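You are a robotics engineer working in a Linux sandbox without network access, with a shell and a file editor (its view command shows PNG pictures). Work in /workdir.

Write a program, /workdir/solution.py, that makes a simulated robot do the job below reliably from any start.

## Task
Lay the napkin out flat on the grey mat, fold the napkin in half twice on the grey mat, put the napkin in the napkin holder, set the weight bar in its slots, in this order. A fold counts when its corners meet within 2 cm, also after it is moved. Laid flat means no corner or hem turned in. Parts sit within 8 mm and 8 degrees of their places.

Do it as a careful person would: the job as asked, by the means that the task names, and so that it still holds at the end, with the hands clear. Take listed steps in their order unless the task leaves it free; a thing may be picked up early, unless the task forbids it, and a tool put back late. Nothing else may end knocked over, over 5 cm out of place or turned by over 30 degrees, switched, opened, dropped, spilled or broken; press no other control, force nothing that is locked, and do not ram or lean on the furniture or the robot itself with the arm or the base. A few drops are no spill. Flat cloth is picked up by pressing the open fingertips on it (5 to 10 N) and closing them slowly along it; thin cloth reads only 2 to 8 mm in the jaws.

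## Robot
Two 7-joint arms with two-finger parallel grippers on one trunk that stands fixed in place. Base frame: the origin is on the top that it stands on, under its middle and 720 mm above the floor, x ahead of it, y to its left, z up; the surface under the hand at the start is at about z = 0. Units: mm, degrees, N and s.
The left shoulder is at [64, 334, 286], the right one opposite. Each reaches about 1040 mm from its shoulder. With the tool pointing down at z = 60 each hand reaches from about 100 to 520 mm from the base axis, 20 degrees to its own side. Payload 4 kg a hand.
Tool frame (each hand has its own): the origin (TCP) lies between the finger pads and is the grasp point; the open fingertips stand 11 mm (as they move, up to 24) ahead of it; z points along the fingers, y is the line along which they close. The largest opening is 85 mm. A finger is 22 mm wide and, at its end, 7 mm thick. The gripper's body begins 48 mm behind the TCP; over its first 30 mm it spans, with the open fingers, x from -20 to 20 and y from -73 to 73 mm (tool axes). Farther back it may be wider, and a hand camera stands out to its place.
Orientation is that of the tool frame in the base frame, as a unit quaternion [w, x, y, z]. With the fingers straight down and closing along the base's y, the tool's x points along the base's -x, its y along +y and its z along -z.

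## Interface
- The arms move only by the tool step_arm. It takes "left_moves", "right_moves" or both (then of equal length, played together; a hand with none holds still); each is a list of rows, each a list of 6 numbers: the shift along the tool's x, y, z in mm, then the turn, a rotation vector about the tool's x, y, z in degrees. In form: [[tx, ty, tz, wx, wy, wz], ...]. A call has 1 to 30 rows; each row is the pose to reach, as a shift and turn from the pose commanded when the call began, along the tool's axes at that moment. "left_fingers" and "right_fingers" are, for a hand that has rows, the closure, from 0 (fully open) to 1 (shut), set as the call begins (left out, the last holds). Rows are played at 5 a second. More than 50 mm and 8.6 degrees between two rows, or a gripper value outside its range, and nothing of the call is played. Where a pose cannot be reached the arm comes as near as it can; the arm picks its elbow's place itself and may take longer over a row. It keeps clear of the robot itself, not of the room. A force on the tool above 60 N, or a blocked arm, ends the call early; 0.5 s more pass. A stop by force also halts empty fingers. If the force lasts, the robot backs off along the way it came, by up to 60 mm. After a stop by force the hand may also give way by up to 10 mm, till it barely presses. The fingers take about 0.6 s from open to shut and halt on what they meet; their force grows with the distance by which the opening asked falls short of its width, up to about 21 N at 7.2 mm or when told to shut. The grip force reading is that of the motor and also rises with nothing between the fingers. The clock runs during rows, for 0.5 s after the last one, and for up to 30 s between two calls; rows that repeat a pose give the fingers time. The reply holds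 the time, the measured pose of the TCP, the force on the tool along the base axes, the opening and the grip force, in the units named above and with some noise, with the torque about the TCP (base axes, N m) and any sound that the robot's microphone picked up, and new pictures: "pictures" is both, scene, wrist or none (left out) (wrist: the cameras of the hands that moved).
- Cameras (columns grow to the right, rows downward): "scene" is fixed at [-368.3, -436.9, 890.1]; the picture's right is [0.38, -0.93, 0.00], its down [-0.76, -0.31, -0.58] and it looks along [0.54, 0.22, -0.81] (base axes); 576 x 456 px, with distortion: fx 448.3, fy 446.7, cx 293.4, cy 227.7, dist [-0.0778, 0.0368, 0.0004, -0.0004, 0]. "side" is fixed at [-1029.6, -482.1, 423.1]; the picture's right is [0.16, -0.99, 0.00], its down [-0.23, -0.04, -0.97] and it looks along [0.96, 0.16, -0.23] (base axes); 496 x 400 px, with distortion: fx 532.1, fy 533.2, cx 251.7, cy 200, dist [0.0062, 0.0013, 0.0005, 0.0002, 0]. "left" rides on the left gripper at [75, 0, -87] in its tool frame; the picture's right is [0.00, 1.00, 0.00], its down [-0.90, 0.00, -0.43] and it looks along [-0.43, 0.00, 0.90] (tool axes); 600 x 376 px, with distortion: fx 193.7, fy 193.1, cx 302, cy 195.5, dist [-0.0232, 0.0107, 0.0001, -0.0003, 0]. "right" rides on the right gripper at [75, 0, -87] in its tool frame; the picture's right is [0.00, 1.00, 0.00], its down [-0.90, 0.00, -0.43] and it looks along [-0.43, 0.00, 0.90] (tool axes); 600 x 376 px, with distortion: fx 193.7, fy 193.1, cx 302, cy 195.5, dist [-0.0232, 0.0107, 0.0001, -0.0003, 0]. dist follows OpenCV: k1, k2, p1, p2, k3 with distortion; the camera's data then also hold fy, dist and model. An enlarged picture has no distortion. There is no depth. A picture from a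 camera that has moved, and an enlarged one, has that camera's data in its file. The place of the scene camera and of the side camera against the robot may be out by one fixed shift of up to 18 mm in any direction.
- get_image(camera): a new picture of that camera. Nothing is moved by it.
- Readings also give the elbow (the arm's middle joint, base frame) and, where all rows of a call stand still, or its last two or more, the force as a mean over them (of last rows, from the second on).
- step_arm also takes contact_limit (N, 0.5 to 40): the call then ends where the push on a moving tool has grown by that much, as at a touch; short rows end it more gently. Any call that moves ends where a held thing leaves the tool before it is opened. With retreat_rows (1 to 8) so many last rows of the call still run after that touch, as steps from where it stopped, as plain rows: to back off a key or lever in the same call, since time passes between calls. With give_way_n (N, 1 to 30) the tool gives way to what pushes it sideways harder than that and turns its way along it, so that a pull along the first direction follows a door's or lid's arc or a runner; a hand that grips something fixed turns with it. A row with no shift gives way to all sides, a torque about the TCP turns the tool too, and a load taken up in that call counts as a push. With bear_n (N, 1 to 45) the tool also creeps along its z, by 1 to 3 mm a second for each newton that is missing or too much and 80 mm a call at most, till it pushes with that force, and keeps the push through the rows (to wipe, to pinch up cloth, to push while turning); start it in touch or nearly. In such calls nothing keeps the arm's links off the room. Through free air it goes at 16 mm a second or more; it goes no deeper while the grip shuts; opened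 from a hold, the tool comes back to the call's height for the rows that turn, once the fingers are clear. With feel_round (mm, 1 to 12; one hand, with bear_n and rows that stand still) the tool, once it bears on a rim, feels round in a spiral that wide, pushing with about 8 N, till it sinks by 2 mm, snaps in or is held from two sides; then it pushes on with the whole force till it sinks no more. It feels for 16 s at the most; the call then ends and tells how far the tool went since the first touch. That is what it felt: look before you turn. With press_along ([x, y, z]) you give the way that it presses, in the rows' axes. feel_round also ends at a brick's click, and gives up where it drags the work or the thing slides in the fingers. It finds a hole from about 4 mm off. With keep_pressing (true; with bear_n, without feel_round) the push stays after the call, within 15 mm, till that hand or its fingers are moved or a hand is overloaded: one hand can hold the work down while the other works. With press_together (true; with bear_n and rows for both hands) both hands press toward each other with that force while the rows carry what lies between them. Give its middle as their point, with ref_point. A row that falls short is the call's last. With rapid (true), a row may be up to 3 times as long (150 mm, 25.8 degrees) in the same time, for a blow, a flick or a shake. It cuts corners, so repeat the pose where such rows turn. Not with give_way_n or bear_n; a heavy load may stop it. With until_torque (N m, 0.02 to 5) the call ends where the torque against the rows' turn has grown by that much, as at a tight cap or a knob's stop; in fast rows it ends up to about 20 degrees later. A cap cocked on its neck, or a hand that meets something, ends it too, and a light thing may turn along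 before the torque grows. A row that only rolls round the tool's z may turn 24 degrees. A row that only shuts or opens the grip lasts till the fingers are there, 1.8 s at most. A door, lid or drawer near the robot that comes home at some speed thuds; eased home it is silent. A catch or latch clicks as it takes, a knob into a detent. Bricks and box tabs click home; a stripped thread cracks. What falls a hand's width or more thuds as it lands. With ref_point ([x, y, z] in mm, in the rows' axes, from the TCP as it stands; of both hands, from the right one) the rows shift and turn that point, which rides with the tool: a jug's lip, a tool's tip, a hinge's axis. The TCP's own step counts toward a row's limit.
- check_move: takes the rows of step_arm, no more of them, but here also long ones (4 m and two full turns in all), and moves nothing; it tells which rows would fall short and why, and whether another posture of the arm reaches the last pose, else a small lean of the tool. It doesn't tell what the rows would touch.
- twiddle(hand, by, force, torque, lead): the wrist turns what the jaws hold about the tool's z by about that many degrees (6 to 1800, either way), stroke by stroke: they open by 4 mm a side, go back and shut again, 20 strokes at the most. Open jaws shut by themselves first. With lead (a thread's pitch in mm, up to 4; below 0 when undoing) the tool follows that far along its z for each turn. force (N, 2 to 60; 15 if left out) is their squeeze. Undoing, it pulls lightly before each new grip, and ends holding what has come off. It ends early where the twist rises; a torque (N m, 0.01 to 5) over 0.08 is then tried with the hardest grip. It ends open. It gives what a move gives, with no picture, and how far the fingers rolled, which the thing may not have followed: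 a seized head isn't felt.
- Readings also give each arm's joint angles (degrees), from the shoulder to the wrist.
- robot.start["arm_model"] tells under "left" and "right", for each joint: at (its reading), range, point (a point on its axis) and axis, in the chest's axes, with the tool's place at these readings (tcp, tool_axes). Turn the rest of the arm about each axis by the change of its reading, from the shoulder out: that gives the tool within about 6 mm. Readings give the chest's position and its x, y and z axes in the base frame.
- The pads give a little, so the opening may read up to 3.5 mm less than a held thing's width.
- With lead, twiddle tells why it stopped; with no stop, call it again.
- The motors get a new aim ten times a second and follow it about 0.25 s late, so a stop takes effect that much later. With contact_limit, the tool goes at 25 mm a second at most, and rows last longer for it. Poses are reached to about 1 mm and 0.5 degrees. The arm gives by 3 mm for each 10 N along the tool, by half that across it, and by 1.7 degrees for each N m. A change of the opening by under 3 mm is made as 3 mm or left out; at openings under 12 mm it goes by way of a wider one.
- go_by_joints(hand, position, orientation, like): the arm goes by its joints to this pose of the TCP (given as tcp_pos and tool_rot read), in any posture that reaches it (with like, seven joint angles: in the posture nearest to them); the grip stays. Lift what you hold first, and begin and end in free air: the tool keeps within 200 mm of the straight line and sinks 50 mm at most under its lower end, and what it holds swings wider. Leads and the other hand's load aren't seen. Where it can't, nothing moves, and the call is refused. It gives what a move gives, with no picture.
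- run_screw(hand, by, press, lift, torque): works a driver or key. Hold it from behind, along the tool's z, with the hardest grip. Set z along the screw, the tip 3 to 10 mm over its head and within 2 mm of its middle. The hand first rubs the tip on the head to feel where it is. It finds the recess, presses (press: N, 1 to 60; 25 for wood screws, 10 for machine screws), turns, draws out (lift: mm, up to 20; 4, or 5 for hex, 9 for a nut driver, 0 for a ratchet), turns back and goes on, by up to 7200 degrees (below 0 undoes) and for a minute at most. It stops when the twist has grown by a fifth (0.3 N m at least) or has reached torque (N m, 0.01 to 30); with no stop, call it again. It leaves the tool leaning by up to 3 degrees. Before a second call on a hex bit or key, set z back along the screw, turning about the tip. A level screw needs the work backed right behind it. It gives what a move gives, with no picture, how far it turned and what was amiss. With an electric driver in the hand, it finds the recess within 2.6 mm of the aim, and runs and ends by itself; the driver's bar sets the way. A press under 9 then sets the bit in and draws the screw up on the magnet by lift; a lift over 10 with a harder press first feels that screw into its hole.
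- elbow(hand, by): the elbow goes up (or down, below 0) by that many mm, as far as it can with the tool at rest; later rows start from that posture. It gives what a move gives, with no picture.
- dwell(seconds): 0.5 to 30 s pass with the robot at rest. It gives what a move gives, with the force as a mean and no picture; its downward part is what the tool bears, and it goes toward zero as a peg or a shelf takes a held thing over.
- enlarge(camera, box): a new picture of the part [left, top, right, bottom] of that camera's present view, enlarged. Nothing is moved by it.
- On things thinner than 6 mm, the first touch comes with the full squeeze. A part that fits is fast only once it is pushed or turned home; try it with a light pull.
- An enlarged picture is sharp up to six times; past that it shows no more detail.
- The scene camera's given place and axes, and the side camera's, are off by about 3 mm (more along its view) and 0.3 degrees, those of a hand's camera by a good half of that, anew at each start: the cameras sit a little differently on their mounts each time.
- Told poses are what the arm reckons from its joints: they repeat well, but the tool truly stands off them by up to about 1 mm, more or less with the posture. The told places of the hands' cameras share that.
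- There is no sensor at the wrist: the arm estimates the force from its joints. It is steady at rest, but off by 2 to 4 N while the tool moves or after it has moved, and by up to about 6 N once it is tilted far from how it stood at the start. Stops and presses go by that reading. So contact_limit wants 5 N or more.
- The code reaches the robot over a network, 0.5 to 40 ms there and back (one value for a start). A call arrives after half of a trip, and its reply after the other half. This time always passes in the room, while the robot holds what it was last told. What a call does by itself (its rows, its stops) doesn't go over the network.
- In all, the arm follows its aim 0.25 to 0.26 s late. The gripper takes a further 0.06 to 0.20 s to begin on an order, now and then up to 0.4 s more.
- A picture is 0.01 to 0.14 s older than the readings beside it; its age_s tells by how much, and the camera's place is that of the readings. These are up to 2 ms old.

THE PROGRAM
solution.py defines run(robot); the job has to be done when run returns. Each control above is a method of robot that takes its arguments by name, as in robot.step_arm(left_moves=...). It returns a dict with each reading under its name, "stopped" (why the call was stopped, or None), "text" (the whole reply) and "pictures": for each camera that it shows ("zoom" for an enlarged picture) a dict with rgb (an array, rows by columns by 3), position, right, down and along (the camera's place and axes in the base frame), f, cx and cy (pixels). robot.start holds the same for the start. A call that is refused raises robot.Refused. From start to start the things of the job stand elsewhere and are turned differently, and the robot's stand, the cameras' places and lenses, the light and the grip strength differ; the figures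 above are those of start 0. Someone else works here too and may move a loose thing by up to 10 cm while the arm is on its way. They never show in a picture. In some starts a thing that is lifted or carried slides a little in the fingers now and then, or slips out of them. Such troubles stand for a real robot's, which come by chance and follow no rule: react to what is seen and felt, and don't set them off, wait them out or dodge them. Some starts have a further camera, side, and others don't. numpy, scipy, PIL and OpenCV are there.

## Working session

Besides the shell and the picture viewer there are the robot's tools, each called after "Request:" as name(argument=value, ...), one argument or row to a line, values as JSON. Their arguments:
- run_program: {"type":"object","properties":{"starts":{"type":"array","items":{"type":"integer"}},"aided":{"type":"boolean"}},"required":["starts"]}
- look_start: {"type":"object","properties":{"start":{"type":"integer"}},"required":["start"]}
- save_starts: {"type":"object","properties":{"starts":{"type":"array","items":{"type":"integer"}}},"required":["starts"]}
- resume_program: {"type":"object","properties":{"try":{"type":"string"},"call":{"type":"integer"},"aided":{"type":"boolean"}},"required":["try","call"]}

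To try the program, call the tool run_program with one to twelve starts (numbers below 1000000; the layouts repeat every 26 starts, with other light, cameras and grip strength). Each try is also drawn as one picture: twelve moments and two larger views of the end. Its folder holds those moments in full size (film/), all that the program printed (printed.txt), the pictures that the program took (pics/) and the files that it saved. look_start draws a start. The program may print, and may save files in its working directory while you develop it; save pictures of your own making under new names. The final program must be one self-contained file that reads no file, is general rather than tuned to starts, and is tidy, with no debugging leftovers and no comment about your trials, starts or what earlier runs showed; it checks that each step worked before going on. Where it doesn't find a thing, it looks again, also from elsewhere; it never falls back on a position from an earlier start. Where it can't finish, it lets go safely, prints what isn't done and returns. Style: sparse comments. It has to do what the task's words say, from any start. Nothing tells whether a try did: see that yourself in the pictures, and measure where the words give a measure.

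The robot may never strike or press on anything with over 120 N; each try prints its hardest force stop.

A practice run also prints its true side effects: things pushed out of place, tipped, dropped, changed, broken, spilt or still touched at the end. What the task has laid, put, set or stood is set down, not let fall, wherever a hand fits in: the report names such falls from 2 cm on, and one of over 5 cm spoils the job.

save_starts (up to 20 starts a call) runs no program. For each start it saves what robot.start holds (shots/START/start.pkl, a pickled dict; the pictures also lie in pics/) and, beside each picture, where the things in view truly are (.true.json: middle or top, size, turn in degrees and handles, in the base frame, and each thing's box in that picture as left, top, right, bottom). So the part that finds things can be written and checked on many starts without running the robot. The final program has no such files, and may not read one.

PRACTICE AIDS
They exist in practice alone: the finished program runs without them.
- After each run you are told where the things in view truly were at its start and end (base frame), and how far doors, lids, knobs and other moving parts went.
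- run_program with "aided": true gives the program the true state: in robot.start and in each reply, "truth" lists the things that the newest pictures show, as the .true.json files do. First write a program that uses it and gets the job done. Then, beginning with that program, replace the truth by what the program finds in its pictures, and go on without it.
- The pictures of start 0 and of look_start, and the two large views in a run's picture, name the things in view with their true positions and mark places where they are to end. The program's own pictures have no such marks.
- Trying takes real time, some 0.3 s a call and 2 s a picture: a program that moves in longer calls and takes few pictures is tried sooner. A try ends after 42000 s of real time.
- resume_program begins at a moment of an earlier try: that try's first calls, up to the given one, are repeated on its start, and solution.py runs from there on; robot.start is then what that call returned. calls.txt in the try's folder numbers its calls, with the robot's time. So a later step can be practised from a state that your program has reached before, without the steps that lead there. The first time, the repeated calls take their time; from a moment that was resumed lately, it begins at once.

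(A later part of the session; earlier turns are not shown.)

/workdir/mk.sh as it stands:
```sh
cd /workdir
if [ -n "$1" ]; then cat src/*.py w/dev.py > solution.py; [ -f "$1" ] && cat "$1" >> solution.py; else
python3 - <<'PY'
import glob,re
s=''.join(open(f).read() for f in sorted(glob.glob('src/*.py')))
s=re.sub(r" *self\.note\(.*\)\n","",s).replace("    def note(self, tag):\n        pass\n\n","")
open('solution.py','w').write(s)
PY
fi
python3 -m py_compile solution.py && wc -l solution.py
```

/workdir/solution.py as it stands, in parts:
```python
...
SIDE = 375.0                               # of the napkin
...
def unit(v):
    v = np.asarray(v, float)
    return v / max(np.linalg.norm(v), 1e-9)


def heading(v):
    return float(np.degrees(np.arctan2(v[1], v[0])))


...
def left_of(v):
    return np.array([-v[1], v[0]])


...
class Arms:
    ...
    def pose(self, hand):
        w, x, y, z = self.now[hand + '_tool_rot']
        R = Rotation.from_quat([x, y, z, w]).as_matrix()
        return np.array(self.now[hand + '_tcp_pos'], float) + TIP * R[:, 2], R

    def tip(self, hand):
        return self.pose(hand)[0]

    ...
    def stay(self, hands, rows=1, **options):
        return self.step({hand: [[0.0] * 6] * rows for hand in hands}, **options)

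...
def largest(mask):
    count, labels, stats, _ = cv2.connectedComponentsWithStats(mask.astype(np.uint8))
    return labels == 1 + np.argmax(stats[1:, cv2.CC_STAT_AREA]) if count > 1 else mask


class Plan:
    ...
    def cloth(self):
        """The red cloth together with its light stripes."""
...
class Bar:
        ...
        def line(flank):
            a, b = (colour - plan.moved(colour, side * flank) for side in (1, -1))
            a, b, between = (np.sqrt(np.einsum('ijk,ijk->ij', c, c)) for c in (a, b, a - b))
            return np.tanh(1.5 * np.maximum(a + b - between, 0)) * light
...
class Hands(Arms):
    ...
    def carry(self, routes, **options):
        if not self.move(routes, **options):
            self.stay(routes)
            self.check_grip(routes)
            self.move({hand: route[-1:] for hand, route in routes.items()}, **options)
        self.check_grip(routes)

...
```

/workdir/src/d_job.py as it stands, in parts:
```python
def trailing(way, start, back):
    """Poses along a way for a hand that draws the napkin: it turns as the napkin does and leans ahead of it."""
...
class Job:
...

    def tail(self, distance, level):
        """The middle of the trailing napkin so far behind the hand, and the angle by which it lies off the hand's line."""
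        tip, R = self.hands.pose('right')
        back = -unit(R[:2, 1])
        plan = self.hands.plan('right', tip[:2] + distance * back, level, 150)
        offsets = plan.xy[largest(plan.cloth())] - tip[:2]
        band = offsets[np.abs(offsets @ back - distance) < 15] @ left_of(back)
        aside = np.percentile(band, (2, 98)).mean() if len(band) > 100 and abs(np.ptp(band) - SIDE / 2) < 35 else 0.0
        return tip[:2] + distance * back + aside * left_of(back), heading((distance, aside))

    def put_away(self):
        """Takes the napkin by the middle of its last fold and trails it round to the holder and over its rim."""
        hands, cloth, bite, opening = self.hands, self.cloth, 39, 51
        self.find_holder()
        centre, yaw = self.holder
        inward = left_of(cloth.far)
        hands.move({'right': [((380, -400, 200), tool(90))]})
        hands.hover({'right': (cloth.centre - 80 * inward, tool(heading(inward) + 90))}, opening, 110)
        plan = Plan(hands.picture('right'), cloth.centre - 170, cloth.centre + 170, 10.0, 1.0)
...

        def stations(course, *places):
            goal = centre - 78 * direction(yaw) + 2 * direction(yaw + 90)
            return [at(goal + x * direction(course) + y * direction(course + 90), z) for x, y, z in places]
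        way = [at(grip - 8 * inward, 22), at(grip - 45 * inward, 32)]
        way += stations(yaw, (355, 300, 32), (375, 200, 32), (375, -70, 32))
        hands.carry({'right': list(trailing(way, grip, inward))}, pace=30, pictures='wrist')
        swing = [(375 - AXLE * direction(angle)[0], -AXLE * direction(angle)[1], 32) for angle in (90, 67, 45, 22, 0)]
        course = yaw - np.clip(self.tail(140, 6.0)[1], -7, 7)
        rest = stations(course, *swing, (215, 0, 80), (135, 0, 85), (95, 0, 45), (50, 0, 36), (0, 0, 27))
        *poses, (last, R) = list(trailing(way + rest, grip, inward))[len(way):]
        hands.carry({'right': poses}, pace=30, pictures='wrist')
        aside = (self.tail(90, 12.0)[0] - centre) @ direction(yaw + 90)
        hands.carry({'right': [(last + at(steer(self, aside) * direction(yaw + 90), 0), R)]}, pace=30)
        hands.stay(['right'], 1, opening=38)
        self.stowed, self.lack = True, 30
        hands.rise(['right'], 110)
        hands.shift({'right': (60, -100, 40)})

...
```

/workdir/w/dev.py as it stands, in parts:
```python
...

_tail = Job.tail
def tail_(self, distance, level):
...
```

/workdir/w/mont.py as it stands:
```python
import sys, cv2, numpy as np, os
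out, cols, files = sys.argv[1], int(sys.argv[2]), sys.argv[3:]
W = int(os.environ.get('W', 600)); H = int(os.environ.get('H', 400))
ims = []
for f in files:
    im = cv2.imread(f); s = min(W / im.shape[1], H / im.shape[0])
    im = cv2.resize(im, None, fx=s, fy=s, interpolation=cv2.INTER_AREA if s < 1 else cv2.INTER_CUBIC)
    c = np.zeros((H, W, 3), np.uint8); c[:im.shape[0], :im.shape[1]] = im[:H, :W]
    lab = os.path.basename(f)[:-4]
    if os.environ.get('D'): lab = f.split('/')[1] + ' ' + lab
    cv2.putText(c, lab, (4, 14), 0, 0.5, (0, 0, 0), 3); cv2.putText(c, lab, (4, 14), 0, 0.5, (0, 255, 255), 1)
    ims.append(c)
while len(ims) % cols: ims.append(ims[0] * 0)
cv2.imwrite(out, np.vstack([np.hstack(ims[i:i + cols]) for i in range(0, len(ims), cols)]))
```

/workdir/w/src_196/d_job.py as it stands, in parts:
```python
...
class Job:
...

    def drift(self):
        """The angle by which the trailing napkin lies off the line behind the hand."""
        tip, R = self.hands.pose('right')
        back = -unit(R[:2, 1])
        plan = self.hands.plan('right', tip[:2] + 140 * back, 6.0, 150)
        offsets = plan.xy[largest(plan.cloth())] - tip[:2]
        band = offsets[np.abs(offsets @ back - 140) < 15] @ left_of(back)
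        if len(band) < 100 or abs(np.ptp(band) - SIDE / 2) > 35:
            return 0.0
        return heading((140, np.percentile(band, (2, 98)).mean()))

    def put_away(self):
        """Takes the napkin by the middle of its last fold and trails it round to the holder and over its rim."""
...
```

```bash
cd /workdir && cat src/b_see.py; D=1 W=300 H=300 python3 w/mont.py w/m0.png 4 runs/216_start*/s*_drift90.png
```

```text
def project(picture, points):
    axes = np.array([picture['right'], picture['down'], picture['along']], float)
    q = (np.asarray(points, float) - picture['position']) @ axes.T
    x, y = (q[..., i] / np.maximum(q[..., 2], 1e-3) for i in (0, 1))
    if picture.get('dist') is not None:
        k1, k2, p1, p2, k3 = picture['dist']
        r2 = np.minimum(x * x + y * y, 6.0)
        k = 1 + r2 * (k1 + r2 * (k2 + r2 * k3))
        x, y = (x * k + 2 * p1 * x * y + p2 * (r2 + 2 * x * x), y * k + p1 * (r2 + 2 * y * y) + 2 * p2 * x * y)
    return np.stack([picture['cx'] + picture['f'] * x, picture['cy'] + picture.get('fy', picture['f']) * y], -1)


def disc(radius):
    return cv2.getStructuringElement(cv2.MORPH_ELLIPSE, (2 * int(radius) + 1,) * 2)


def opened(mask, radius):
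    return cv2.morphologyEx(mask.astype(np.uint8), cv2.MORPH_OPEN, disc(radius)) > 0


def closed(mask, radius):
    return cv2.morphologyEx(mask.astype(np.uint8), cv2.MORPH_CLOSE, disc(radius)) > 0


def grown(mask, radius):
    return cv2.dilate(mask.astype(np.uint8), disc(radius)) > 0


def largest(mask):
    count, labels, stats, _ = cv2.connectedComponentsWithStats(mask.astype(np.uint8))
    return labels == 1 + np.argmax(stats[1:, cv2.CC_STAT_AREA]) if count > 1 else mask


class Plan:
    """A picture redrawn as seen from straight above, on a level plane; rows run along x, columns along y."""

    def __init__(self, picture, low, high, z=0.0, cell=1.5, fingers=False):
        self.low, self.cell = np.array(low, float), cell
        x, y = np.meshgrid(np.arange(low[0], high[0], cell), np.arange(low[1], high[1], cell), indexing='ij')
        self.xy = np.stack([x, y], -1)
        uv = project(picture, np.stack([x, y, np.full_like(x, z)], -1)).astype(np.float32)
        height, width = picture['rgb'].shape[:2]
        self.seen = self.clear = (uv > 1).all(-1) & (uv < [width - 2, height - 2]).all(-1)
        if fingers:
            u, v = (uv - [picture['cx'], picture['cy']]).transpose(2, 0, 1) / picture['f']
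            self.clear = self.seen & ((v < 0.05) | (np.abs(u) > 0.6 + v))
        self.rgb = cv2.remap(np.asarray(picture['rgb'], np.float32), uv[..., 0], uv[..., 1], cv2.INTER_LINEAR,
                             borderMode=cv2.BORDER_REPLICATE) + 4

    def outline(self, mask):
        contours, _ = cv2.findContours(mask.astype(np.uint8), cv2.RETR_EXTERNAL, cv2.CHAIN_APPROX_NONE)
        return max(contours, key=len)[:, 0, ::-1] * self.cell + self.low

    def wood(self):
        """About one on the wooden top, about zero on everything grey, black or red."""
        yellow = cv2.GaussianBlur(self.rgb[..., 1] - self.rgb[..., 2], (0, 0), 0.7)
        low, high = np.percentile(yellow[self.seen], (15, 92))
        return np.clip((yellow - low) / max(high - low, 10), 0, 0.8) / 0.8

    def moved(self, values, by):
        shift = np.float32([[1, 0, by[1] / self.cell], [0, 1, by[0] / self.cell]])
        return cv2.warpAffine(values, shift, values.shape[1::-1], borderMode=cv2.BORDER_REPLICATE)

    def corner(self, mask, guess, outward, reach=45.0):
        """The mask's corner near a guess and the directions of its two hems, the clockwise one first."""
        contours, _ = cv2.findContours(mask.astype(np.uint8), cv2.RETR_EXTERNAL, cv2.CHAIN_APPROX_NONE)
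        cells = np.concatenate([np.zeros((0, 2), int)] + [c[:, 0, ::-1] for c in contours if len(c) > 80])
        points = cells[~grown(~self.clear, 5 / self.cell)[tuple(cells.T)]] * self.cell + self.low
        near = points[np.linalg.norm(points - guess, axis=1) < reach]
        if len(near) < 20:
            return None
        tip = near[np.argmax(near @ outward)]
        away = np.linalg.norm(points - tip, axis=1)
        lines = []
        for side in (1, -1):
            hem = points[(away > 7) & (away < 36) & (side * (points - tip) @ left_of(outward) > 0)]
            if len(hem) < 10:
                return None
            line = cv2.fitLine(hem.astype(np.float32), cv2.DIST_HUBER, 1.0, 0.01, 0.01)[:, 0].astype(float)
            lines.append((line[2:], line[:2] * np.sign(line[:2] @ (line[2:] - tip))))
        (a, u), (b, v) = lines
        if abs(u @ v) > 0.6:
            return None
        crossing = a + np.linalg.solve(np.array([u, -v]).T, b - a)[0] * u
        return (crossing if np.linalg.norm(crossing - tip) < 8 else tip), u, v

    def edge(self, mask, p, way, half=6.0):
        """The point at which a line from p leaves the mask for good."""
        offsets = self.xy[mask] - p
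        along = offsets[np.abs(offsets @ left_of(way)) < half] @ way
        if len(along) < 30:
            raise Failed('the napkin is not where it was expected')
        return p + way * np.sort(along)[-int(half / self.cell)]

    def stripes(self):
        return opened(self.cloth() & ~self.red(), 1.5 / self.cell)

    def first_stripe(self, p, way):
        """How far from p the middle of the first stripe lies that crosses a line, or None."""
        offsets = self.xy[self.stripes()] - p
        along = offsets[(np.abs(offsets @ left_of(way)) < 8) & (offsets @ way > 22) & (offsets @ way < 75)] @ way
        if len(along) * self.cell ** 2 < 50:
            return None
        return np.median(along[along < np.percentile(along, 5) + 10])

    def top_corner(self, guess, along, across, stripe):
        """The uppermost layer's corner, told by where its first stripe ends; both directions point inward."""
        lengths, widths = np.arange(50, -35, -1.0), np.arange(-24, 24.1, 0.5)
        cells = (guess + lengths[:, None, None] * along + (stripe + widths[:, None]) * across - self.low) / self.cell
        i, j = cells.astype(np.float32).transpose(2, 0, 1)
        rows = cv2.remap(self.stripes().astype(np.uint8), j, i, cv2.INTER_NEAREST) > 0
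        if not rows[0].any():
            return None
        track = [min(widths[rows[0]], key=abs)]
        for row in rows:
            near = widths[row & (np.abs(widths - track[-1]) < 8)]
            if len(near) < 6:
                break
            track.append(near.mean())
            if len(track) > 9 and abs(track[-1] - track[-5]) > 2.8:
                del track[-2:]
                break
        return guess + lengths[len(track) - 2] * along + track[-4] * across if len(track) > 8 else None

    def even(self, mask):
        """Whether the stripes run the same way all over the cloth."""
        slope = np.stack(np.gradient(cv2.GaussianBlur(np.log(self.rgb[..., 1]), (0, 0), 1.5 / self.cell)), -1)
        depth = cv2.distanceTransform(mask.astype(np.uint8), cv2.DIST_L2, 5) * self.cell
        slope *= (depth > 16)[..., None]
        ways = np.linalg.eigh(np.einsum('ijk,ijl->kl', slope, slope))[1]
        along, across = (cv2.blur((slope @ way) ** 2, (int(60 / self.cell),) * 2) for way in ways.T)
        return (along < 0.7 * across)[depth > 36].all()

    def red(self):
        r, g, b = np.log(cv2.GaussianBlur(self.rgb, (0, 0), 0.7)).transpose(2, 0, 1)
        return (r + b - 2 * g > 0.26) & (r - g > 0.3) & (r > np.log(35)) & self.seen

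    def cloth(self):
        """The red cloth together with its light stripes."""
        red = opened(self.red(), 1)
        if not red.any():
            return red
        r, g, b = cv2.GaussianBlur(self.rgb, (0, 0), 0.7).transpose(2, 0, 1).copy()
        spread = 6 / self.cell
        shade = cv2.GaussianBlur(r * red, (0, 0), spread) / (cv2.GaussianBlur(red.astype(np.float32), (0, 0), spread) + 1e-6)
        stripes = b > 1.2 * cv2.morphologyEx(b, cv2.MORPH_OPEN, disc(10 / self.cell))
        stripes &= grown(red, 10 / self.cell) & self.seen & (r > 0.88 * shade)
        inner = stripes & closed(red, 6 / self.cell)
        stripes &= g / b < 1.07 * np.median((g / b)[inner if inner.any() else red])
        return opened(closed(red | stripes, 4.5 / self.cell), 4.5 / self.cell)

    def pile(self):
        """The folded cloth together with the light hems of its lower layers."""
        red, light = largest(closed(self.red(), 6 / self.cell)), self.rgb[..., 1]
        stripes = light[red & self.stripes()]
        hems = grown(red, 9 / self.cell) & (light > 0.8 * np.median(stripes if len(stripes) else np.inf))
        return largest(opened(closed(red | hems, 3 / self.cell), 4 / self.cell))


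class Box:
    """A rectangle that stands out by being wooden, or by not being so."""

    def __init__(self, length, width, wooden=False):
        self.half, self.wooden = np.array([length, width]) / 2, wooden
        self.size = np.linalg.norm(self.half)

    def scores(self, plan, yaws):
        values = (plan.wood() if self.wooden else 1 - plan.wood()).astype(np.float32)
        half = int((self.size + 10) / plan.cell)
        grid = np.stack(np.mgrid[-half:half + 1, -half:half + 1], -1) * plan.cell
        for yaw in yaws:
            inside = (self.half - np.abs(grid @ np.array([direction(yaw), direction(yaw + 90)]).T)).min(-1)
            shape = np.clip(inside / plan.cell + 0.5, 0, 1).astype(np.float32)
            kernel = shape - cv2.GaussianBlur(shape, (0, 0), 5 / plan.cell)
            yield cv2.filter2D(values, -1, kernel / (kernel * shape).sum())


class Bar:
    """A light shaft with a crosspiece at each end or, fallen over, with the knob on its left.
    Each part differs in colour from both of its flanks."""
    size = 128.0

    def __init__(self, fallen=False):
        self.fallen = fallen
        self.height, self.period = (19, 360) if fallen else (10, 180)

    def scores(self, plan, yaws):
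        light = (plan.rgb[..., 1] > 0.33 * np.percentile(plan.rgb[plan.seen][:, 1], 75)) & plan.seen & ~plan.red()
        colour = cv2.GaussianBlur(np.log(plan.rgb + 20), (0, 0), 1.2 / plan.cell)
        colour = 3 * colour - 2 * colour.mean(-1, keepdims=True)

        def line(flank):
            a, b = (colour - plan.moved(colour, side * flank) for side in (1, -1))
            a, b, between = (np.sqrt(np.einsum('ijk,ijk->ij', c, c)) for c in (a, b, a - b))
            return np.tanh(1.5 * np.maximum(a + b - between, 0)) * light
        for yaw in yaws:
            u, v = direction(yaw), direction(yaw + 90)
            shaft, cross = line((5 + 2 * plan.cell) * v), line(((12 if self.fallen else 3.3) + 2 * plan.cell) * u)
            shaft = sum(plan.moved(shaft, t * u) for t in (-18, -6, 6, 18)) / 4
            places = ((0, -15), (0, -23)) if self.fallen else product((124.7, -124.7), (10, -10))
            parts = [plan.moved(shaft, t * u) for t in (-96, -48, 48, 96)]
            parts += [plan.moved(cross, t * u + s * v) for t, s in places]
            yield np.exp(np.log(np.array(parts) + 0.02).mean(0))


MAT, HOLDER, KNOB, BAR, FALLEN_BAR = Box(460, 520), Box(235, 235), Box(22, 22, wooden=True), Bar(), Bar(fallen=True)


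def locate(picture, shape, z, low, high, yaws):
    """Score, place and heading of a shape whose middle lies between two points; found roughly and then finely."""
    scores = []
    for cell in (2.0, 0.8):
        plan = Plan(picture, np.subtract(low, shape.size + 20), np.add(high, shape.size + 20), z, cell)
        where = ((plan.xy >= low) & (plan.xy <= high)).all(-1)
        table = np.array([score[where] for score in shape.scores(plan, yaws)])
        turn, index = np.unravel_index(np.argmax(table), table.shape)
        scores.append(float(table[turn, index]))
        place, yaw = plan.xy[where][index], float(yaws[turn])
        low, high, yaws = place - 5, place + 5, yaw + np.arange(-2, 2.1, 0.25)
    return scores[0], place, yaw


def between_posts(picture, centre, yaw):
    """The holder's middle, told by the posts that flank its slots and stand out dark beside the rim."""
    plan = Plan(picture, centre - 140, centre + 140, POSTS, 0.5)
    ahead, aside = ((plan.xy - centre) @ direction(yaw + turn) for turn in (0, 90))
    shifts = []
    for side in (1, -1):
        band = (np.abs(ahead) < 40) & (np.abs(aside - side * 114) < 3)
        light = plan.rgb[band][:, 0]
        shifts.append(ahead[band][light <= np.percentile(light, (10, 90)).mean()].mean())
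    return centre + np.clip(np.mean(shifts), -5, 5) * direction(yaw)


def polygon_area(points):
    x, y = points[..., 0], points[..., 1]
    return (x * np.roll(y, -1, -1) - y * np.roll(x, -1, -1)).sum(-1) / 2


class Cloth:
    """The napkin's outline. Corners go near-left, near-right, far-right, far-left; side i starts at corner i."""

    def __init__(self, plan, mask):
        if mask.sum() * plan.cell ** 2 < 2000:
            raise Unclear('the napkin was not found')
        self.mask, self.outline, self.even = mask, plan.outline(mask), plan.even(mask)
        if polygon_area(self.outline) < 0:
            self.outline = self.outline[::-1]
        self.area = polygon_area(self.outline)
        self.contour = self.outline.astype(np.float32)
        hull = cv2.approxPolyDP(cv2.convexHull(self.contour), 2.0, True)[:, 0].astype(float)
        if len(hull) < 4:
            hull = cv2.convexHull(self.contour)[:, 0].astype(float)
        fours = hull[np.array(list(combinations(range(len(hull)), 4)))]
        four = fours[np.argmax(np.abs(polygon_area(fours)))]
        if polygon_area(four) < 0:
            four = four[::-1]
        sides = np.array([unit(v) for v in np.roll(four, -1, 0) - four])
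        self.corners = np.roll(four, -np.argmax(np.roll(sides[:, 1], 2) - sides[:, 1]), 0)
        self.lengths = np.linalg.norm(np.roll(self.corners, -1, 0) - self.corners, axis=1)
        self.centre = self.corners.mean(0)
        self.square = np.array([self.sharp_corner(i) for i in range(4)])
        self.sides = np.linalg.norm(np.roll(self.square, -1, 0) - self.square, axis=1)
        near_left, near_right, far_right, far_left = self.square
        self.far = unit(far_left + far_right - near_left - near_right - left_of(far_left + near_left - far_right - near_right))

    def measures(self, width, depth, slack, fill):
        """Whether it is a rectangle of about that size."""
        diagonals = np.linalg.norm(self.corners[:2] - self.corners[2:], axis=1)
        return (np.all(np.abs(self.lengths - [width, depth] * 2) < slack) and np.ptp(diagonals) < 2 * slack
                and self.area > fill * width * depth)

    def flat(self):
        """Whether it lies open, with no corner or hem turned in."""
        return (self.even and self.measures(SIDE, SIDE, 24, 0.935) and self.sides.min() > SIDE - 20
                and all(self.depth(p) > -10 for p in self.square))

    def strip(self):
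        return self.even and self.measures(SIDE, SIDE / 2, 24, 0.88) and np.all(np.abs(self.sides[1::2] - 181) < 14)

    def packet(self):
        return self.even and self.measures(SIDE / 2, SIDE / 2, 35, 0.82)

    def ends(self, far):
        """The left and the right end of the far or the near side, at least a hand's width apart."""
        left, right = self.corners[[3, 2] if far else [0, 1]]
        if left[1] - right[1] < 150:
            out = self.outline[:, 0] * (1 if far else -1)
            tip = self.outline[np.argmax(out)]
            other = self.outline[np.argmax(out + 10 * np.minimum(np.abs(self.outline[:, 1] - tip[1]), 180))]
            right, left = sorted((tip, other), key=lambda p: p[1])
        return {'left': left, 'right': right}

    def side_points(self, i):
        a, b = (np.argmin(np.linalg.norm(self.outline - self.corners[k % 4], axis=1)) for k in (i, i + 1))
        return np.roll(self.outline, -a, 0)[:(b - a) % len(self.outline) + 1]

    def sharp_corner(self, i):
        """Where the two hems that meet at a corner cross."""
        lines = []
        for side in (i - 1, i):
            points = self.side_points(side)
            away = np.linalg.norm(points - self.corners[i], axis=1)
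            points = points[(away > 10) & (away < 60)].astype(np.float32)
            if len(points) < 5:
                return self.corners[i]
            lines.append(cv2.fitLine(points, cv2.DIST_HUBER, 1.5, 0.01, 0.01)[:, 0].astype(float))
        a, b = lines
        t = np.linalg.lstsq(np.array([a[:2], -b[:2]]).T, b[2:] - a[2:], rcond=1e-2)[0]
        crossing = a[2:] + t[0] * a[:2]
        return crossing if np.linalg.norm(crossing - self.corners[i]) < 15 else self.corners[i]

    def depth(self, p):
        """How far p lies inside the outline."""
        return cv2.pointPolygonTest(self.contour, (float(p[0]), float(p[1])), True)

    def inside(self, p, depth):
        """The first point from p toward the middle that lies so deep inside the outline."""
        way = unit(self.centre - p)
        for t in np.arange(0, np.linalg.norm(self.centre - p), 2.0):
            if self.depth(p + t * way) >= depth:
                return p + t * way
        return self.centre
```

View /workdir/w/m0.png

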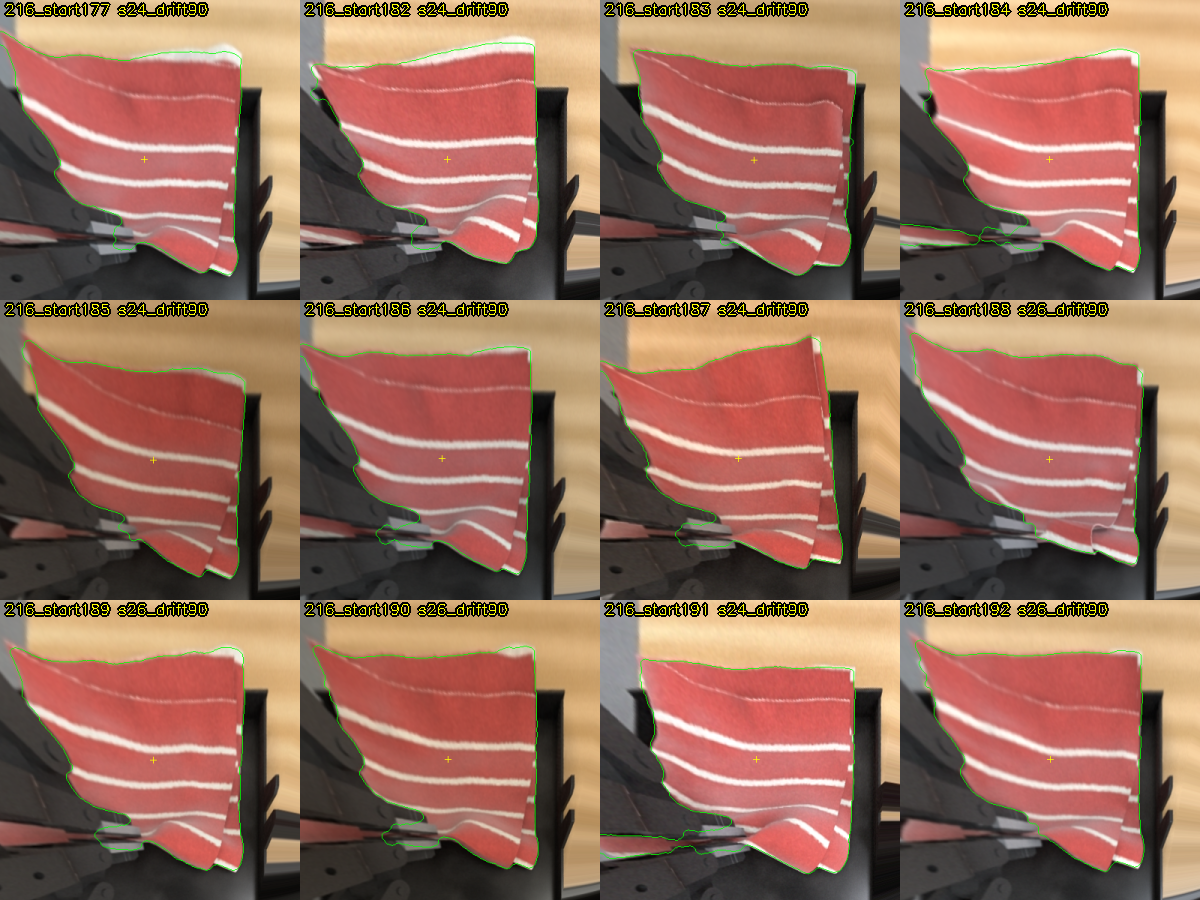

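```bash
cd /workdir && python3 - <<'PY'
s=open('src/d_job.py').read()
old=s[s.index("    def tail(self, distance, level):"):s.index("    def put_away(self):")]
new='''    def drift(self):
        """The angle by which the trailing napkin lies off the hand's line."""
        (tip, R), distance = self.hands.pose('right'), 140
        back = -unit(R[:2, 1])
        plan = self.hands.plan('right', tip[:2] + distance * back, 6.0, 150)
        offsets = plan.xy[largest(plan.cloth())] - tip[:2]
        band = offsets[np.abs(offsets @ back - distance) < 15] @ left_of(back)
        if len(band) < 100 or abs(np.ptp(band) - SIDE / 2) > 35:
            return 0.0
        return heading((distance, np.percentile(band, (2, 98)).mean()))

'''
s=s.replace(old,new)
old=s[s.index("        course = yaw - np.clip(self.tail("):s.index("        hands.stay(['right'], 1, opening=38)")]
new='''        course = yaw - np.clip(self.drift(), -7, 7)
        rest = stations(course, *swing, (215, 0, 80), (135, 0, 85), (95, 0, 45), (0, 0, 27))
        hands.carry({'right': list(trailing(way + rest, grip, inward))[len(way):]}, pace=30)
'''
s=s.replace(old,new)
open('src/d_job.py','w').write(s)
d=open('w/dev.py').read()
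d=d[:d.index("_tail = Job.tail")]
open('w/dev.py','w').write(d)
PY
sh mk.sh && grep -n "note\|steer\|print\|open(" solution.py; python3 -m pyflakes solution.py 2>/dev/null; awk 'length>130' solution.py | wc -l
```

```text
1244 solution.py
1243:    print('Not done:', '; '.join(job.undone()))
1244:    print('Troubles:', '; '.join(troubles))
0
```

Request:
run_program(
  starts=[193,194,195,196,197,198,199,200,201,202,203,204],
)

```text
start 193: the program ran to its end; ended at 437 s after 216 calls; force stops 0; side effects: none; picture: runs/217_start193/film.png
truly, at the start (base frame, mm): napkin middle [199.0, -152.0, 10.0], its own corners [[139.0, 38.0, 1.0], [30.0, -213.0, 1.0], [144.0, -271.0, 18.0], [402.0, -52.0, 21.0]], 54% lying open; grey mat top [182.0, -180.0, 0.0], turned -90.0 degrees; napkin holder top [100.0, -580.0, 4.0], turned -90.0 degrees; weight bar middle [298.0, -572.0, 17.0], turned -77.0 degrees
truly, at the end (base frame, mm): napkin middle [103.0, -580.0, 8.0], its own corners [[185.0, -667.0, 5.0], [187.0, -671.0, 8.0], [202.0, -668.0, 8.0], [189.0, -674.0, 6.0]], 27% lying open; grey mat top [182.0, -180.0, 0.0], turned -90.0 degrees; napkin holder top [100.0, -580.0, 4.0], turned -90.0 degrees; weight bar middle [101.0, -580.0, 35.0], turned -90.0 degrees; napkin holder middle [100.0, -580.0, 21.0], turned -90.0 degrees

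start 194: the program ran to its end; ended at 451 s after 233 calls; force stops 0; side effects: none; picture: runs/217_start194/film.png
truly, at the start (base frame, mm): napkin middle [193.0, -150.0, 11.0], its own corners [[129.0, 37.0, 1.0], [25.0, -216.0, 1.0], [153.0, -303.0, 2.0], [294.0, -48.0, 3.0]], 53% lying open; grey mat top [182.0, -180.0, 0.0], turned -90.0 degrees; napkin holder top [100.0, -580.0, 4.0], turned -90.0 degrees; weight bar middle [278.0, -510.0, 17.0], turned 93.0 degrees; napkin holder middle [100.0, -580.0, 21.0], turned -90.0 degrees
truly, at the end (base frame, mm): napkin middle [97.0, -581.0, 8.0], its own corners [[190.0, -663.0, 5.0], [179.0, -671.0, 10.0], [190.0, -671.0, 9.0], [192.0, -672.0, 5.0]], 26% lying open; grey mat top [182.0, -180.0, 0.0], turned -90.0 degrees; napkin holder top [100.0, -582.0, 4.0], turned -90.0 degrees; weight bar middle [100.0, -584.0, 35.0], turned 90.0 degrees; napkin holder middle [100.0, -582.0, 21.0], turned -90.0 degrees

start 195: the program ran to its end; ended at 369 s after 175 calls; force stops 0; side effects: none; picture: runs/217_start195/film.png
truly, at the start (base frame, mm): napkin middle [233.0, -118.0, 10.0], its own corners [[52.0, -37.0, 1.0], [171.0, -284.0, 1.0], [328.0, -260.0, 4.0], [222.0, 45.0, 1.0]], 53% lying open; grey mat top [182.0, -180.0, 0.0], turned -90.0 degrees; napkin holder top [100.0, -580.0, 4.0], turned -90.0 degrees; weight bar middle [298.0, -532.0, 17.0], turned -82.0 degrees; napkin holder middle [100.0, -580.0, 21.0], turned -90.0 degrees
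truly, at the end (base frame, mm): napkin middle [98.0, -580.0, 8.0], its own corners [[189.0, -667.0, 5.0], [180.0, -670.0, 10.0], [190.0, -670.0, 9.0], [187.0, -675.0, 5.0]], 26% lying open; grey mat top [182.0, -180.0, 0.0], turned -90.0 degrees; napkin holder top [100.0, -580.0, 4.0], turned -90.0 degrees; weight bar middle [100.0, -581.0, 35.0], turned -90.0 degrees; napkin holder middle [100.0, -580.0, 21.0], turned -90.0 degrees

start 196: the program ran to its end; ended at 525 s after 236 calls; force stops 0; side effects: none; picture: runs/217_start196/film.png
truly, at the start (base frame, mm): napkin middle [218.0, -121.0, 11.0], its own corners [[155.0, 64.0, 1.0], [55.0, -190.0, 1.0], [170.0, -231.0, 19.0], [315.0, -20.0, 4.0]], 52% lying open; grey mat top [182.0, -180.0, 0.0], turned -90.0 degrees; napkin holder top [100.0, -580.0, 4.0], turned -90.0 degrees; weight bar middle [280.0, -570.0, 17.0], turned -98.0 degrees; napkin holder middle [100.0, -580.0, 21.0], turned -90.0 degrees
truly, at the end (base frame, mm): napkin middle [100.0, -577.0, 8.0], its own corners [[195.0, -662.0, 5.0], [184.0, -661.0, 10.0], [192.0, -663.0, 11.0], [196.0, -670.0, 5.0]], 26% lying open; grey mat top [182.0, -180.0, 0.0], turned -90.0 degrees; napkin holder top [100.0, -580.0, 4.0], turned -90.0 degrees; weight bar middle [101.0, -581.0, 35.0], turned 90.0 degrees; napkin holder middle [100.0, -580.0, 21.0], turned -90.0 degrees

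start 197: the program ran to its end; ended at 345 s after 165 calls; force stops 0; side effects: none; picture: runs/217_start197/film.png
truly, at the start (base frame, mm): napkin middle [253.0, -35.0, 11.0], its own corners [[91.0, 86.0, 1.0], [154.0, -182.0, 1.0], [311.0, -185.0, 3.0], [283.0, 127.0, 2.0]], 54% lying open; grey mat top [182.0, -180.0, 0.0], turned -90.0 degrees; napkin holder top [100.0, -580.0, 4.0], turned -90.0 degrees; weight bar middle [294.0, -616.0, 17.0], turned -77.0 degrees; napkin holder middle [100.0, -580.0, 21.0], turned -90.0 degrees
truly, at the end (base frame, mm): napkin middle [98.0, -581.0, 8.0], its own corners [[185.0, -671.0, 6.0], [181.0, -670.0, 11.0], [188.0, -669.0, 11.0], [185.0, -681.0, 6.0]], 26% lying open; grey mat top [182.0, -180.0, 0.0], turned -90.0 degrees; napkin holder top [100.0, -580.0, 4.0], turned -90.0 degrees; weight bar middle [101.0, -580.0, 35.0], turned -90.0 degrees; napkin holder middle [100.0, -580.0, 21.0], turned -90.0 degrees

start 198: the program ran to its end; ended at 343 s after 166 calls; force stops 0; side effects: none; picture: runs/217_start198/film.png
truly, at the start (base frame, mm): napkin middle [270.0, -94.0, 10.0], its own corners [[187.0, 85.0, 1.0], [112.0, -180.0, 1.0], [231.0, -221.0, 9.0], [381.0, 42.0, 1.0]], 54% lying open; grey mat top [182.0, -180.0, 0.0], turned -90.0 degrees; napkin holder top [100.0, -580.0, 4.0], turned -90.0 degrees; weight bar middle [282.0, -525.0, 17.0], turned 96.0 degrees; napkin holder middle [100.0, -580.0, 21.0], turned -90.0 degrees
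truly, at the end (base frame, mm): napkin middle [104.0, -577.0, 8.0], its own corners [[199.0, -666.0, 5.0], [188.0, -661.0, 12.0], [194.0, -666.0, 11.0], [198.0, -670.0, 5.0]], 26% lying open; grey mat top [182.0, -180.0, 0.0], turned -90.0 degrees; napkin holder top [100.0, -580.0, 4.0], turned -90.0 degrees; weight bar middle [100.0, -580.0, 35.0], turned 90.0 degrees; napkin holder middle [100.0, -580.0, 21.0], turned -90.0 degrees

start 199: the program ran to its end; ended at 349 s after 169 calls; force stops 0; side effects: none; picture: runs/217_start199/film.png
truly, at the start (base frame, mm): napkin middle [255.0, -62.0, 9.0], its own corners [[172.0, 120.0, 8.0], [97.0, -141.0, 1.0], [232.0, -210.0, 8.0], [345.0, 53.0, 9.0]], 54% lying open; grey mat top [182.0, -180.0, 0.0], turned -90.0 degrees; napkin holder top [100.0, -580.0, 4.0], turned -90.0 degrees; weight bar middle [300.0, -514.0, 17.0], turned -86.0 degrees; napkin holder middle [100.0, -580.0, 21.0], turned -90.0 degrees
truly, at the end (base frame, mm): napkin middle [87.0, -583.0, 8.0], its own corners [[177.0, -667.0, 5.0], [164.0, -677.0, 9.0], [173.0, -681.0, 8.0], [177.0, -679.0, 5.0]], 26% lying open; grey mat top [182.0, -180.0, 0.0], turned -90.0 degrees; napkin holder top [100.0, -580.0, 4.0], turned -90.0 degrees; weight bar middle [100.0, -582.0, 35.0], turned -90.0 degrees; napkin holder middle [100.0, -580.0, 21.0], turned -90.0 degrees

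start 200: the program ran to its end; ended at 382 s after 175 calls; force stops 0; side effects: none; picture: runs/217_start200/film.png
truly, at the start (base frame, mm): napkin middle [263.0, -122.0, 10.0], its own corners [[116.0, 21.0, 1.0], [142.0, -254.0, 1.0], [280.0, -261.0, 6.0], [336.0, 53.0, 28.0]], 55% lying open; grey mat top [182.0, -180.0, 0.0], turned -90.0 degrees; napkin holder top [100.0, -580.0, 4.0], turned -90.0 degrees; weight bar middle [272.0, -606.0, 17.0], turned -97.0 degrees; napkin holder middle [100.0, -580.0, 21.0], turned -90.0 degrees
truly, at the end (base frame, mm): napkin middle [95.0, -577.0, 8.0], its own corners [[184.0, -666.0, 5.0], [182.0, -660.0, 10.0], [188.0, -665.0, 10.0], [188.0, -670.0, 5.0]], 26% lying open; grey mat top [182.0, -180.0, 0.0], turned -90.0 degrees; napkin holder top [100.0, -580.0, 4.0], turned -90.0 degrees; weight bar middle [100.0, -580.0, 35.0], turned -90.0 degrees; napkin holder middle [100.0, -580.0, 21.0], turned -90.0 degrees

start 201: the program ran to its end; ended at 415 s after 206 calls; force stops 0; side effects: none; picture: runs/217_start201/film.png
truly, at the start (base frame, mm): napkin middle [184.0, -84.0, 11.0], its own corners [[92.0, 95.0, 5.0], [24.0, -170.0, 1.0], [146.0, -222.0, 12.0], [303.0, 55.0, 9.0]], 53% lying open; grey mat top [182.0, -180.0, 0.0], turned -90.0 degrees; napkin holder top [100.0, -580.0, 4.0], turned -90.0 degrees; weight bar middle [279.0, -460.0, 17.0], turned 82.0 degrees; napkin holder middle [100.0, -580.0, 21.0], turned -90.0 degrees
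truly, at the end (base frame, mm): napkin middle [102.0, -587.0, 8.0], its own corners [[191.0, -675.0, 5.0], [183.0, -674.0, 10.0], [194.0, -674.0, 11.0], [191.0, -685.0, 5.0]], 27% lying open; grey mat top [182.0, -180.0, 0.0], turned -90.0 degrees; napkin holder top [100.0, -580.0, 4.0], turned -90.0 degrees; weight bar middle [100.0, -581.0, 35.0], turned 90.0 degrees; napkin holder middle [100.0, -580.0, 21.0], turned -90.0 degrees

start 202: the program ran to its end; ended at 408 s after 197 calls; force stops 0; side effects: none; picture: runs/217_start202/film.png
truly, at the start (base frame, mm): napkin middle [206.0, -129.0, 11.0], its own corners [[112.0, 58.0, 1.0], [46.0, -214.0, 1.0], [200.0, -282.0, 4.0], [368.0, 8.0, 4.0]], 58% lying open; grey mat top [182.0, -180.0, 0.0], turned -90.0 degrees; napkin holder top [100.0, -580.0, 4.0], turned -90.0 degrees; weight bar middle [277.0, -476.0, 17.0], turned -90.0 degrees; napkin holder middle [100.0, -580.0, 21.0], turned -90.0 degrees
truly, at the end (base frame, mm): napkin middle [103.0, -576.0, 8.0], its own corners [[198.0, -664.0, 5.0], [187.0, -660.0, 12.0], [197.0, -659.0, 12.0], [195.0, -667.0, 5.0]], 26% lying open; grey mat top [182.0, -180.0, 0.0], turned -90.0 degrees; napkin holder top [100.0, -580.0, 4.0], turned -90.0 degrees; weight bar middle [101.0, -580.0, 35.0], turned -90.0 degrees; napkin holder middle [100.0, -580.0, 21.0], turned -90.0 degrees

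start 203: the program ran to its end; ended at 380 s after 190 calls; force stops 0; side effects: none; picture: runs/217_start203/film.png
truly, at the start (base frame, mm): napkin middle [215.0, -169.0, 11.0], its own corners [[146.0, 22.0, 1.0], [54.0, -237.0, 1.0], [178.0, -331.0, 14.0], [307.0, -50.0, 4.0]], 51% lying open; grey mat top [182.0, -180.0, 0.0], turned -90.0 degrees; napkin holder top [100.0, -580.0, 4.0], turned -90.0 degrees; weight bar middle [275.0, -540.0, 17.0], turned -88.0 degrees; napkin holder middle [100.0, -580.0, 21.0], turned -90.0 degrees
truly, at the end (base frame, mm): napkin middle [106.0, -588.0, 8.0], its own corners [[190.0, -673.0, 5.0], [187.0, -683.0, 7.0], [205.0, -676.0, 8.0], [193.0, -682.0, 5.0]], 27% lying open; grey mat top [182.0, -180.0, 0.0], turned -90.0 degrees; napkin holder top [100.0, -580.0, 4.0], turned -90.0 degrees; weight bar middle [101.0, -583.0, 35.0], turned -90.0 degrees; napkin holder middle [100.0, -580.0, 21.0], turned -90.0 degrees

start 204: the program ran to its end; ended at 365 s after 174 calls; force stops 0; side effects: none; picture: runs/217_start204/film.png
truly, at the start (base frame, mm): napkin middle [252.0, -140.0, 12.0], its own corners [[91.0, -24.0, 1.0], [150.0, -290.0, 1.0], [294.0, -282.0, 10.0], [325.0, 57.0, 27.0]], 52% lying open; grey mat top [182.0, -180.0, 0.0], turned -90.0 degrees; napkin holder top [100.0, -580.0, 4.0], turned -90.0 degrees; weight bar middle [291.0, -479.0, 17.0], turned -89.0 degrees
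truly, at the end (base frame, mm): napkin middle [101.0, -578.0, 8.0], its own corners [[197.0, -665.0, 5.0], [186.0, -659.0, 10.0], [194.0, -662.0, 11.0], [196.0, -669.0, 5.0]], 26% lying open; grey mat top [182.0, -180.0, 0.0], turned -90.0 degrees; napkin holder top [100.0, -580.0, 4.0], turned -90.0 degrees; weight bar middle [101.0, -582.0, 35.0], turned -90.0 degrees; napkin holder middle [100.0, -580.0, 21.0], turned -90.0 degrees
```

```bash
cd /workdir && cp solution.py w/final_217.py && rm -rf w/src_217 && cp -r src w/src_217; ls runs/217_start199 runs/217_start199/film; cat runs/217_start*/printed.txt
```

```text
runs/217_start199:
calls.txt
film
film.png
pics
printed.txt
solution.py

runs/217_start199/film:
00_0s.png
01_21s.png
02_55s.png
03_73s.png
04_92s.png
05_110s.png
06_147s.png
07_175s.png
08_206s.png
09_245s.png
10_304s.png
11_349s.png
```

View /workdir/runs/217_start199/film.png

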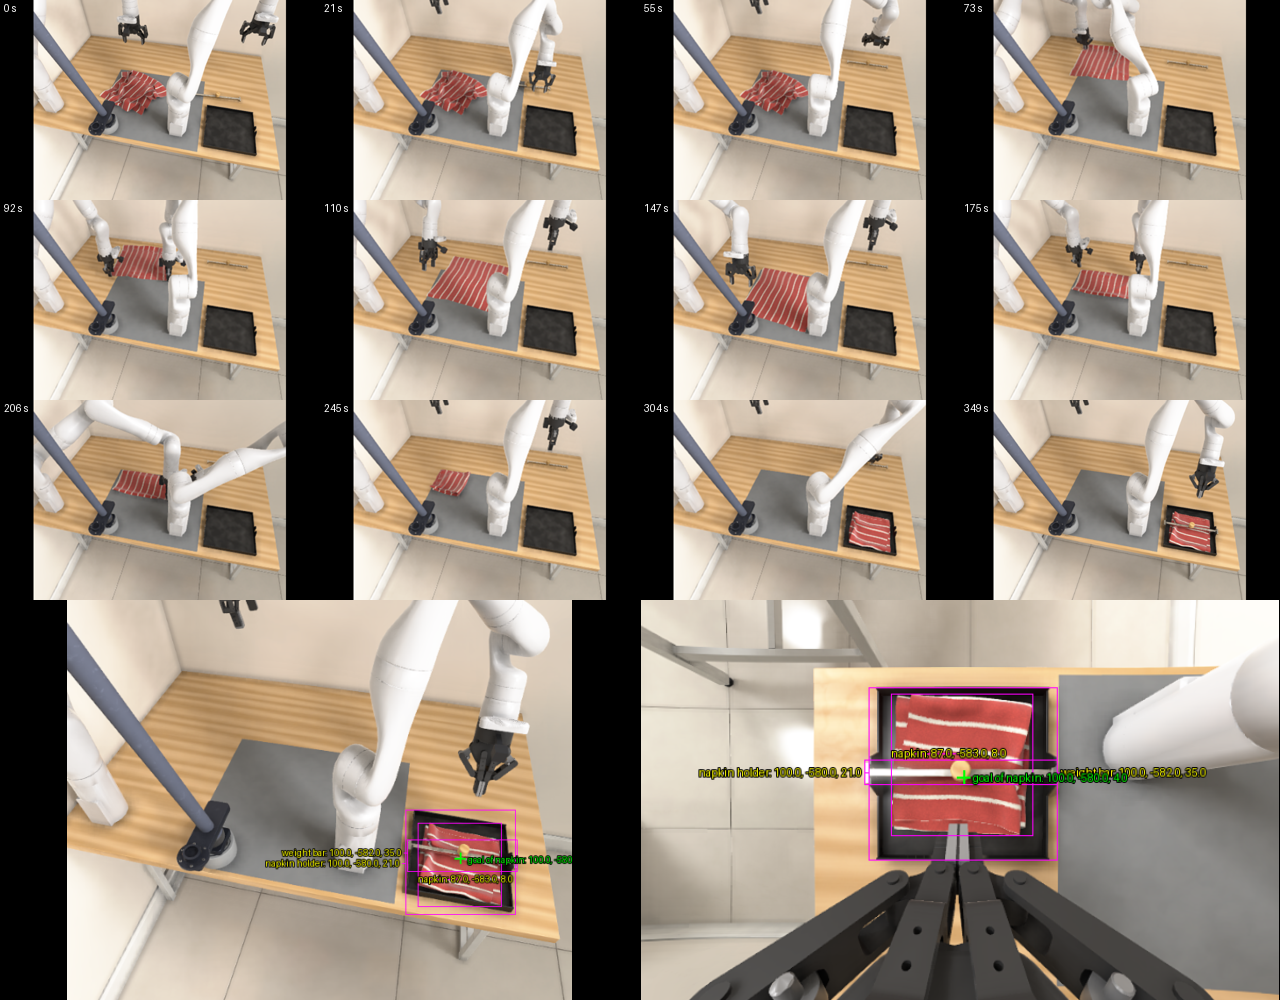

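```bash
cd /workdir && ls runs/217_start199/pics | head -80 | tr '\n' ' '; cat runs/217_start199/pics/$(ls runs/217_start199/pics | grep right.json | head -1); echo; grep -n "TRAY\|X drift\|X aside" runs/216_start183/log.txt | cut -c1-200; cat w/tr3.py | head -40; sed -n 118,135p runs/217_start199/calls.txt | cut -c1-220
```

```text
000_left.json 000_left.png 000_right.json 000_right.png 000_scene.json 000_scene.png 000_side.json 000_side.png 005_zoom.json 005_zoom.png 006_right.json 006_right.png 008_right.json 008_right.png 012_right.json 012_right.png 019_zoom.json 019_zoom.png 020_right.json 020_right.png 021_right.json 021_right.png 025_right.json 025_right.png 036_zoom.json 036_zoom.png 037_left.json 037_left.png 037_right.json 037_right.png 049_zoom.json 049_zoom.png 050_left.json 050_left.png 050_right.json 050_right.png 068_zoom.json 068_zoom.png 069_left.json 069_left.png 069_right.json 069_right.png 079_zoom.json 079_zoom.png 080_left.json 080_left.png 080_right.json 080_right.png 090_zoom.json 090_zoom.png 091_left.json 091_left.png 091_right.json 091_right.png 101_left.json 101_left.png 101_right.json 101_right.png 102_left.json 102_left.png 102_right.json 102_right.png 113_left.json 113_left.png 113_right.json 113_right.png 118_zoom.json 118_zoom.png 120_left.json 120_left.png 120_right.json 120_right.png 140_right.json 140_right.png 145_left.json 145_left.png 145_right.json 145_right.png 155_zoom.json 155_zoom.png {"position": [345.6, -622.8, 384.7], "right": [-0.0005, 1.0, -0.0015], "down": [0.9031, 0.0012, 0.4295], "along": [0.4295, -0.0013, -0.9031], "f": 193.7, "cx": 302.0, "cy": 195.5, "fy": 193.1, "dist": [-0.0232, 0.0107, 0.0001, -0.0003, 0], "model": "radial", "age_s": 0.11}
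180:  X drift 5.1/1.0
182:  X aside -12.9/-7.1
190:   TRAY middle [  90.6 -587.9] turn -0.1 len [207.0, 174.0, 191.0, 195.0] sides [213.0, 169.0, 193.0, 202.0] area 0.275 truth [91.0, -588.0, 9.0]
200:   TRAY middle [  99.6 -587.1] turn 1.3 len [205.0, 179.0, 183.0, 196.0] sides [212.0, 166.0, 192.0, 204.0] area 0.281 truth [98.0, -589.0, 9.0]
exec(open('w/tr.py').read().split("if __name__")[0])
g=lambda v:str(np.round(v).astype(int).tolist()).replace(' ','')
for run in sys.argv[1:]:
    for name,k,H,f,(c,mid,st) in trays(run):
        plan=Plan(load(f),H-170,H+170,8.0,1.0); m=plan.pile()&(np.abs(plan.xy-H)<113).all(-1); cl=Cloth(plan,m)
        if k==0: corner,far=cl.square[2],cl.far; inward=left_of(far); print('\n'+name[4:],end=' ')
        if k<2: print(g((c[:,:2]-corner)@far),*(['y',g((c[:,:2]-corner)@inward),'sq',g([(cl.square[2]-corner)@far,(cl.square[2]-corner)@inward]),'z',g(c[1:3,2]-5),'s%.0f'%max(np.linalg.norm(a-b) for a in c for b in c)] if k else []),end=' ')
118 224.9 s step_arm
119 229.1 s step_arm
120 230.4 s step_arm
121 232.7 s step_arm
122 235.4 s step_arm
123 237.6 s step_arm
124 240.0 s go_by_joints
125 245.4 s go_by_joints
126 245.4 s enlarge
127 248.4 s step_arm
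128 250.2 s step_arm
129 253.9 s step_arm
130 256.9 s step_arm
131 258.5 s step_arm
132 259.4 s step_arm
133 260.3 s step_arm
134 261.7 s step_arm
135 267.0 s step_arm
```

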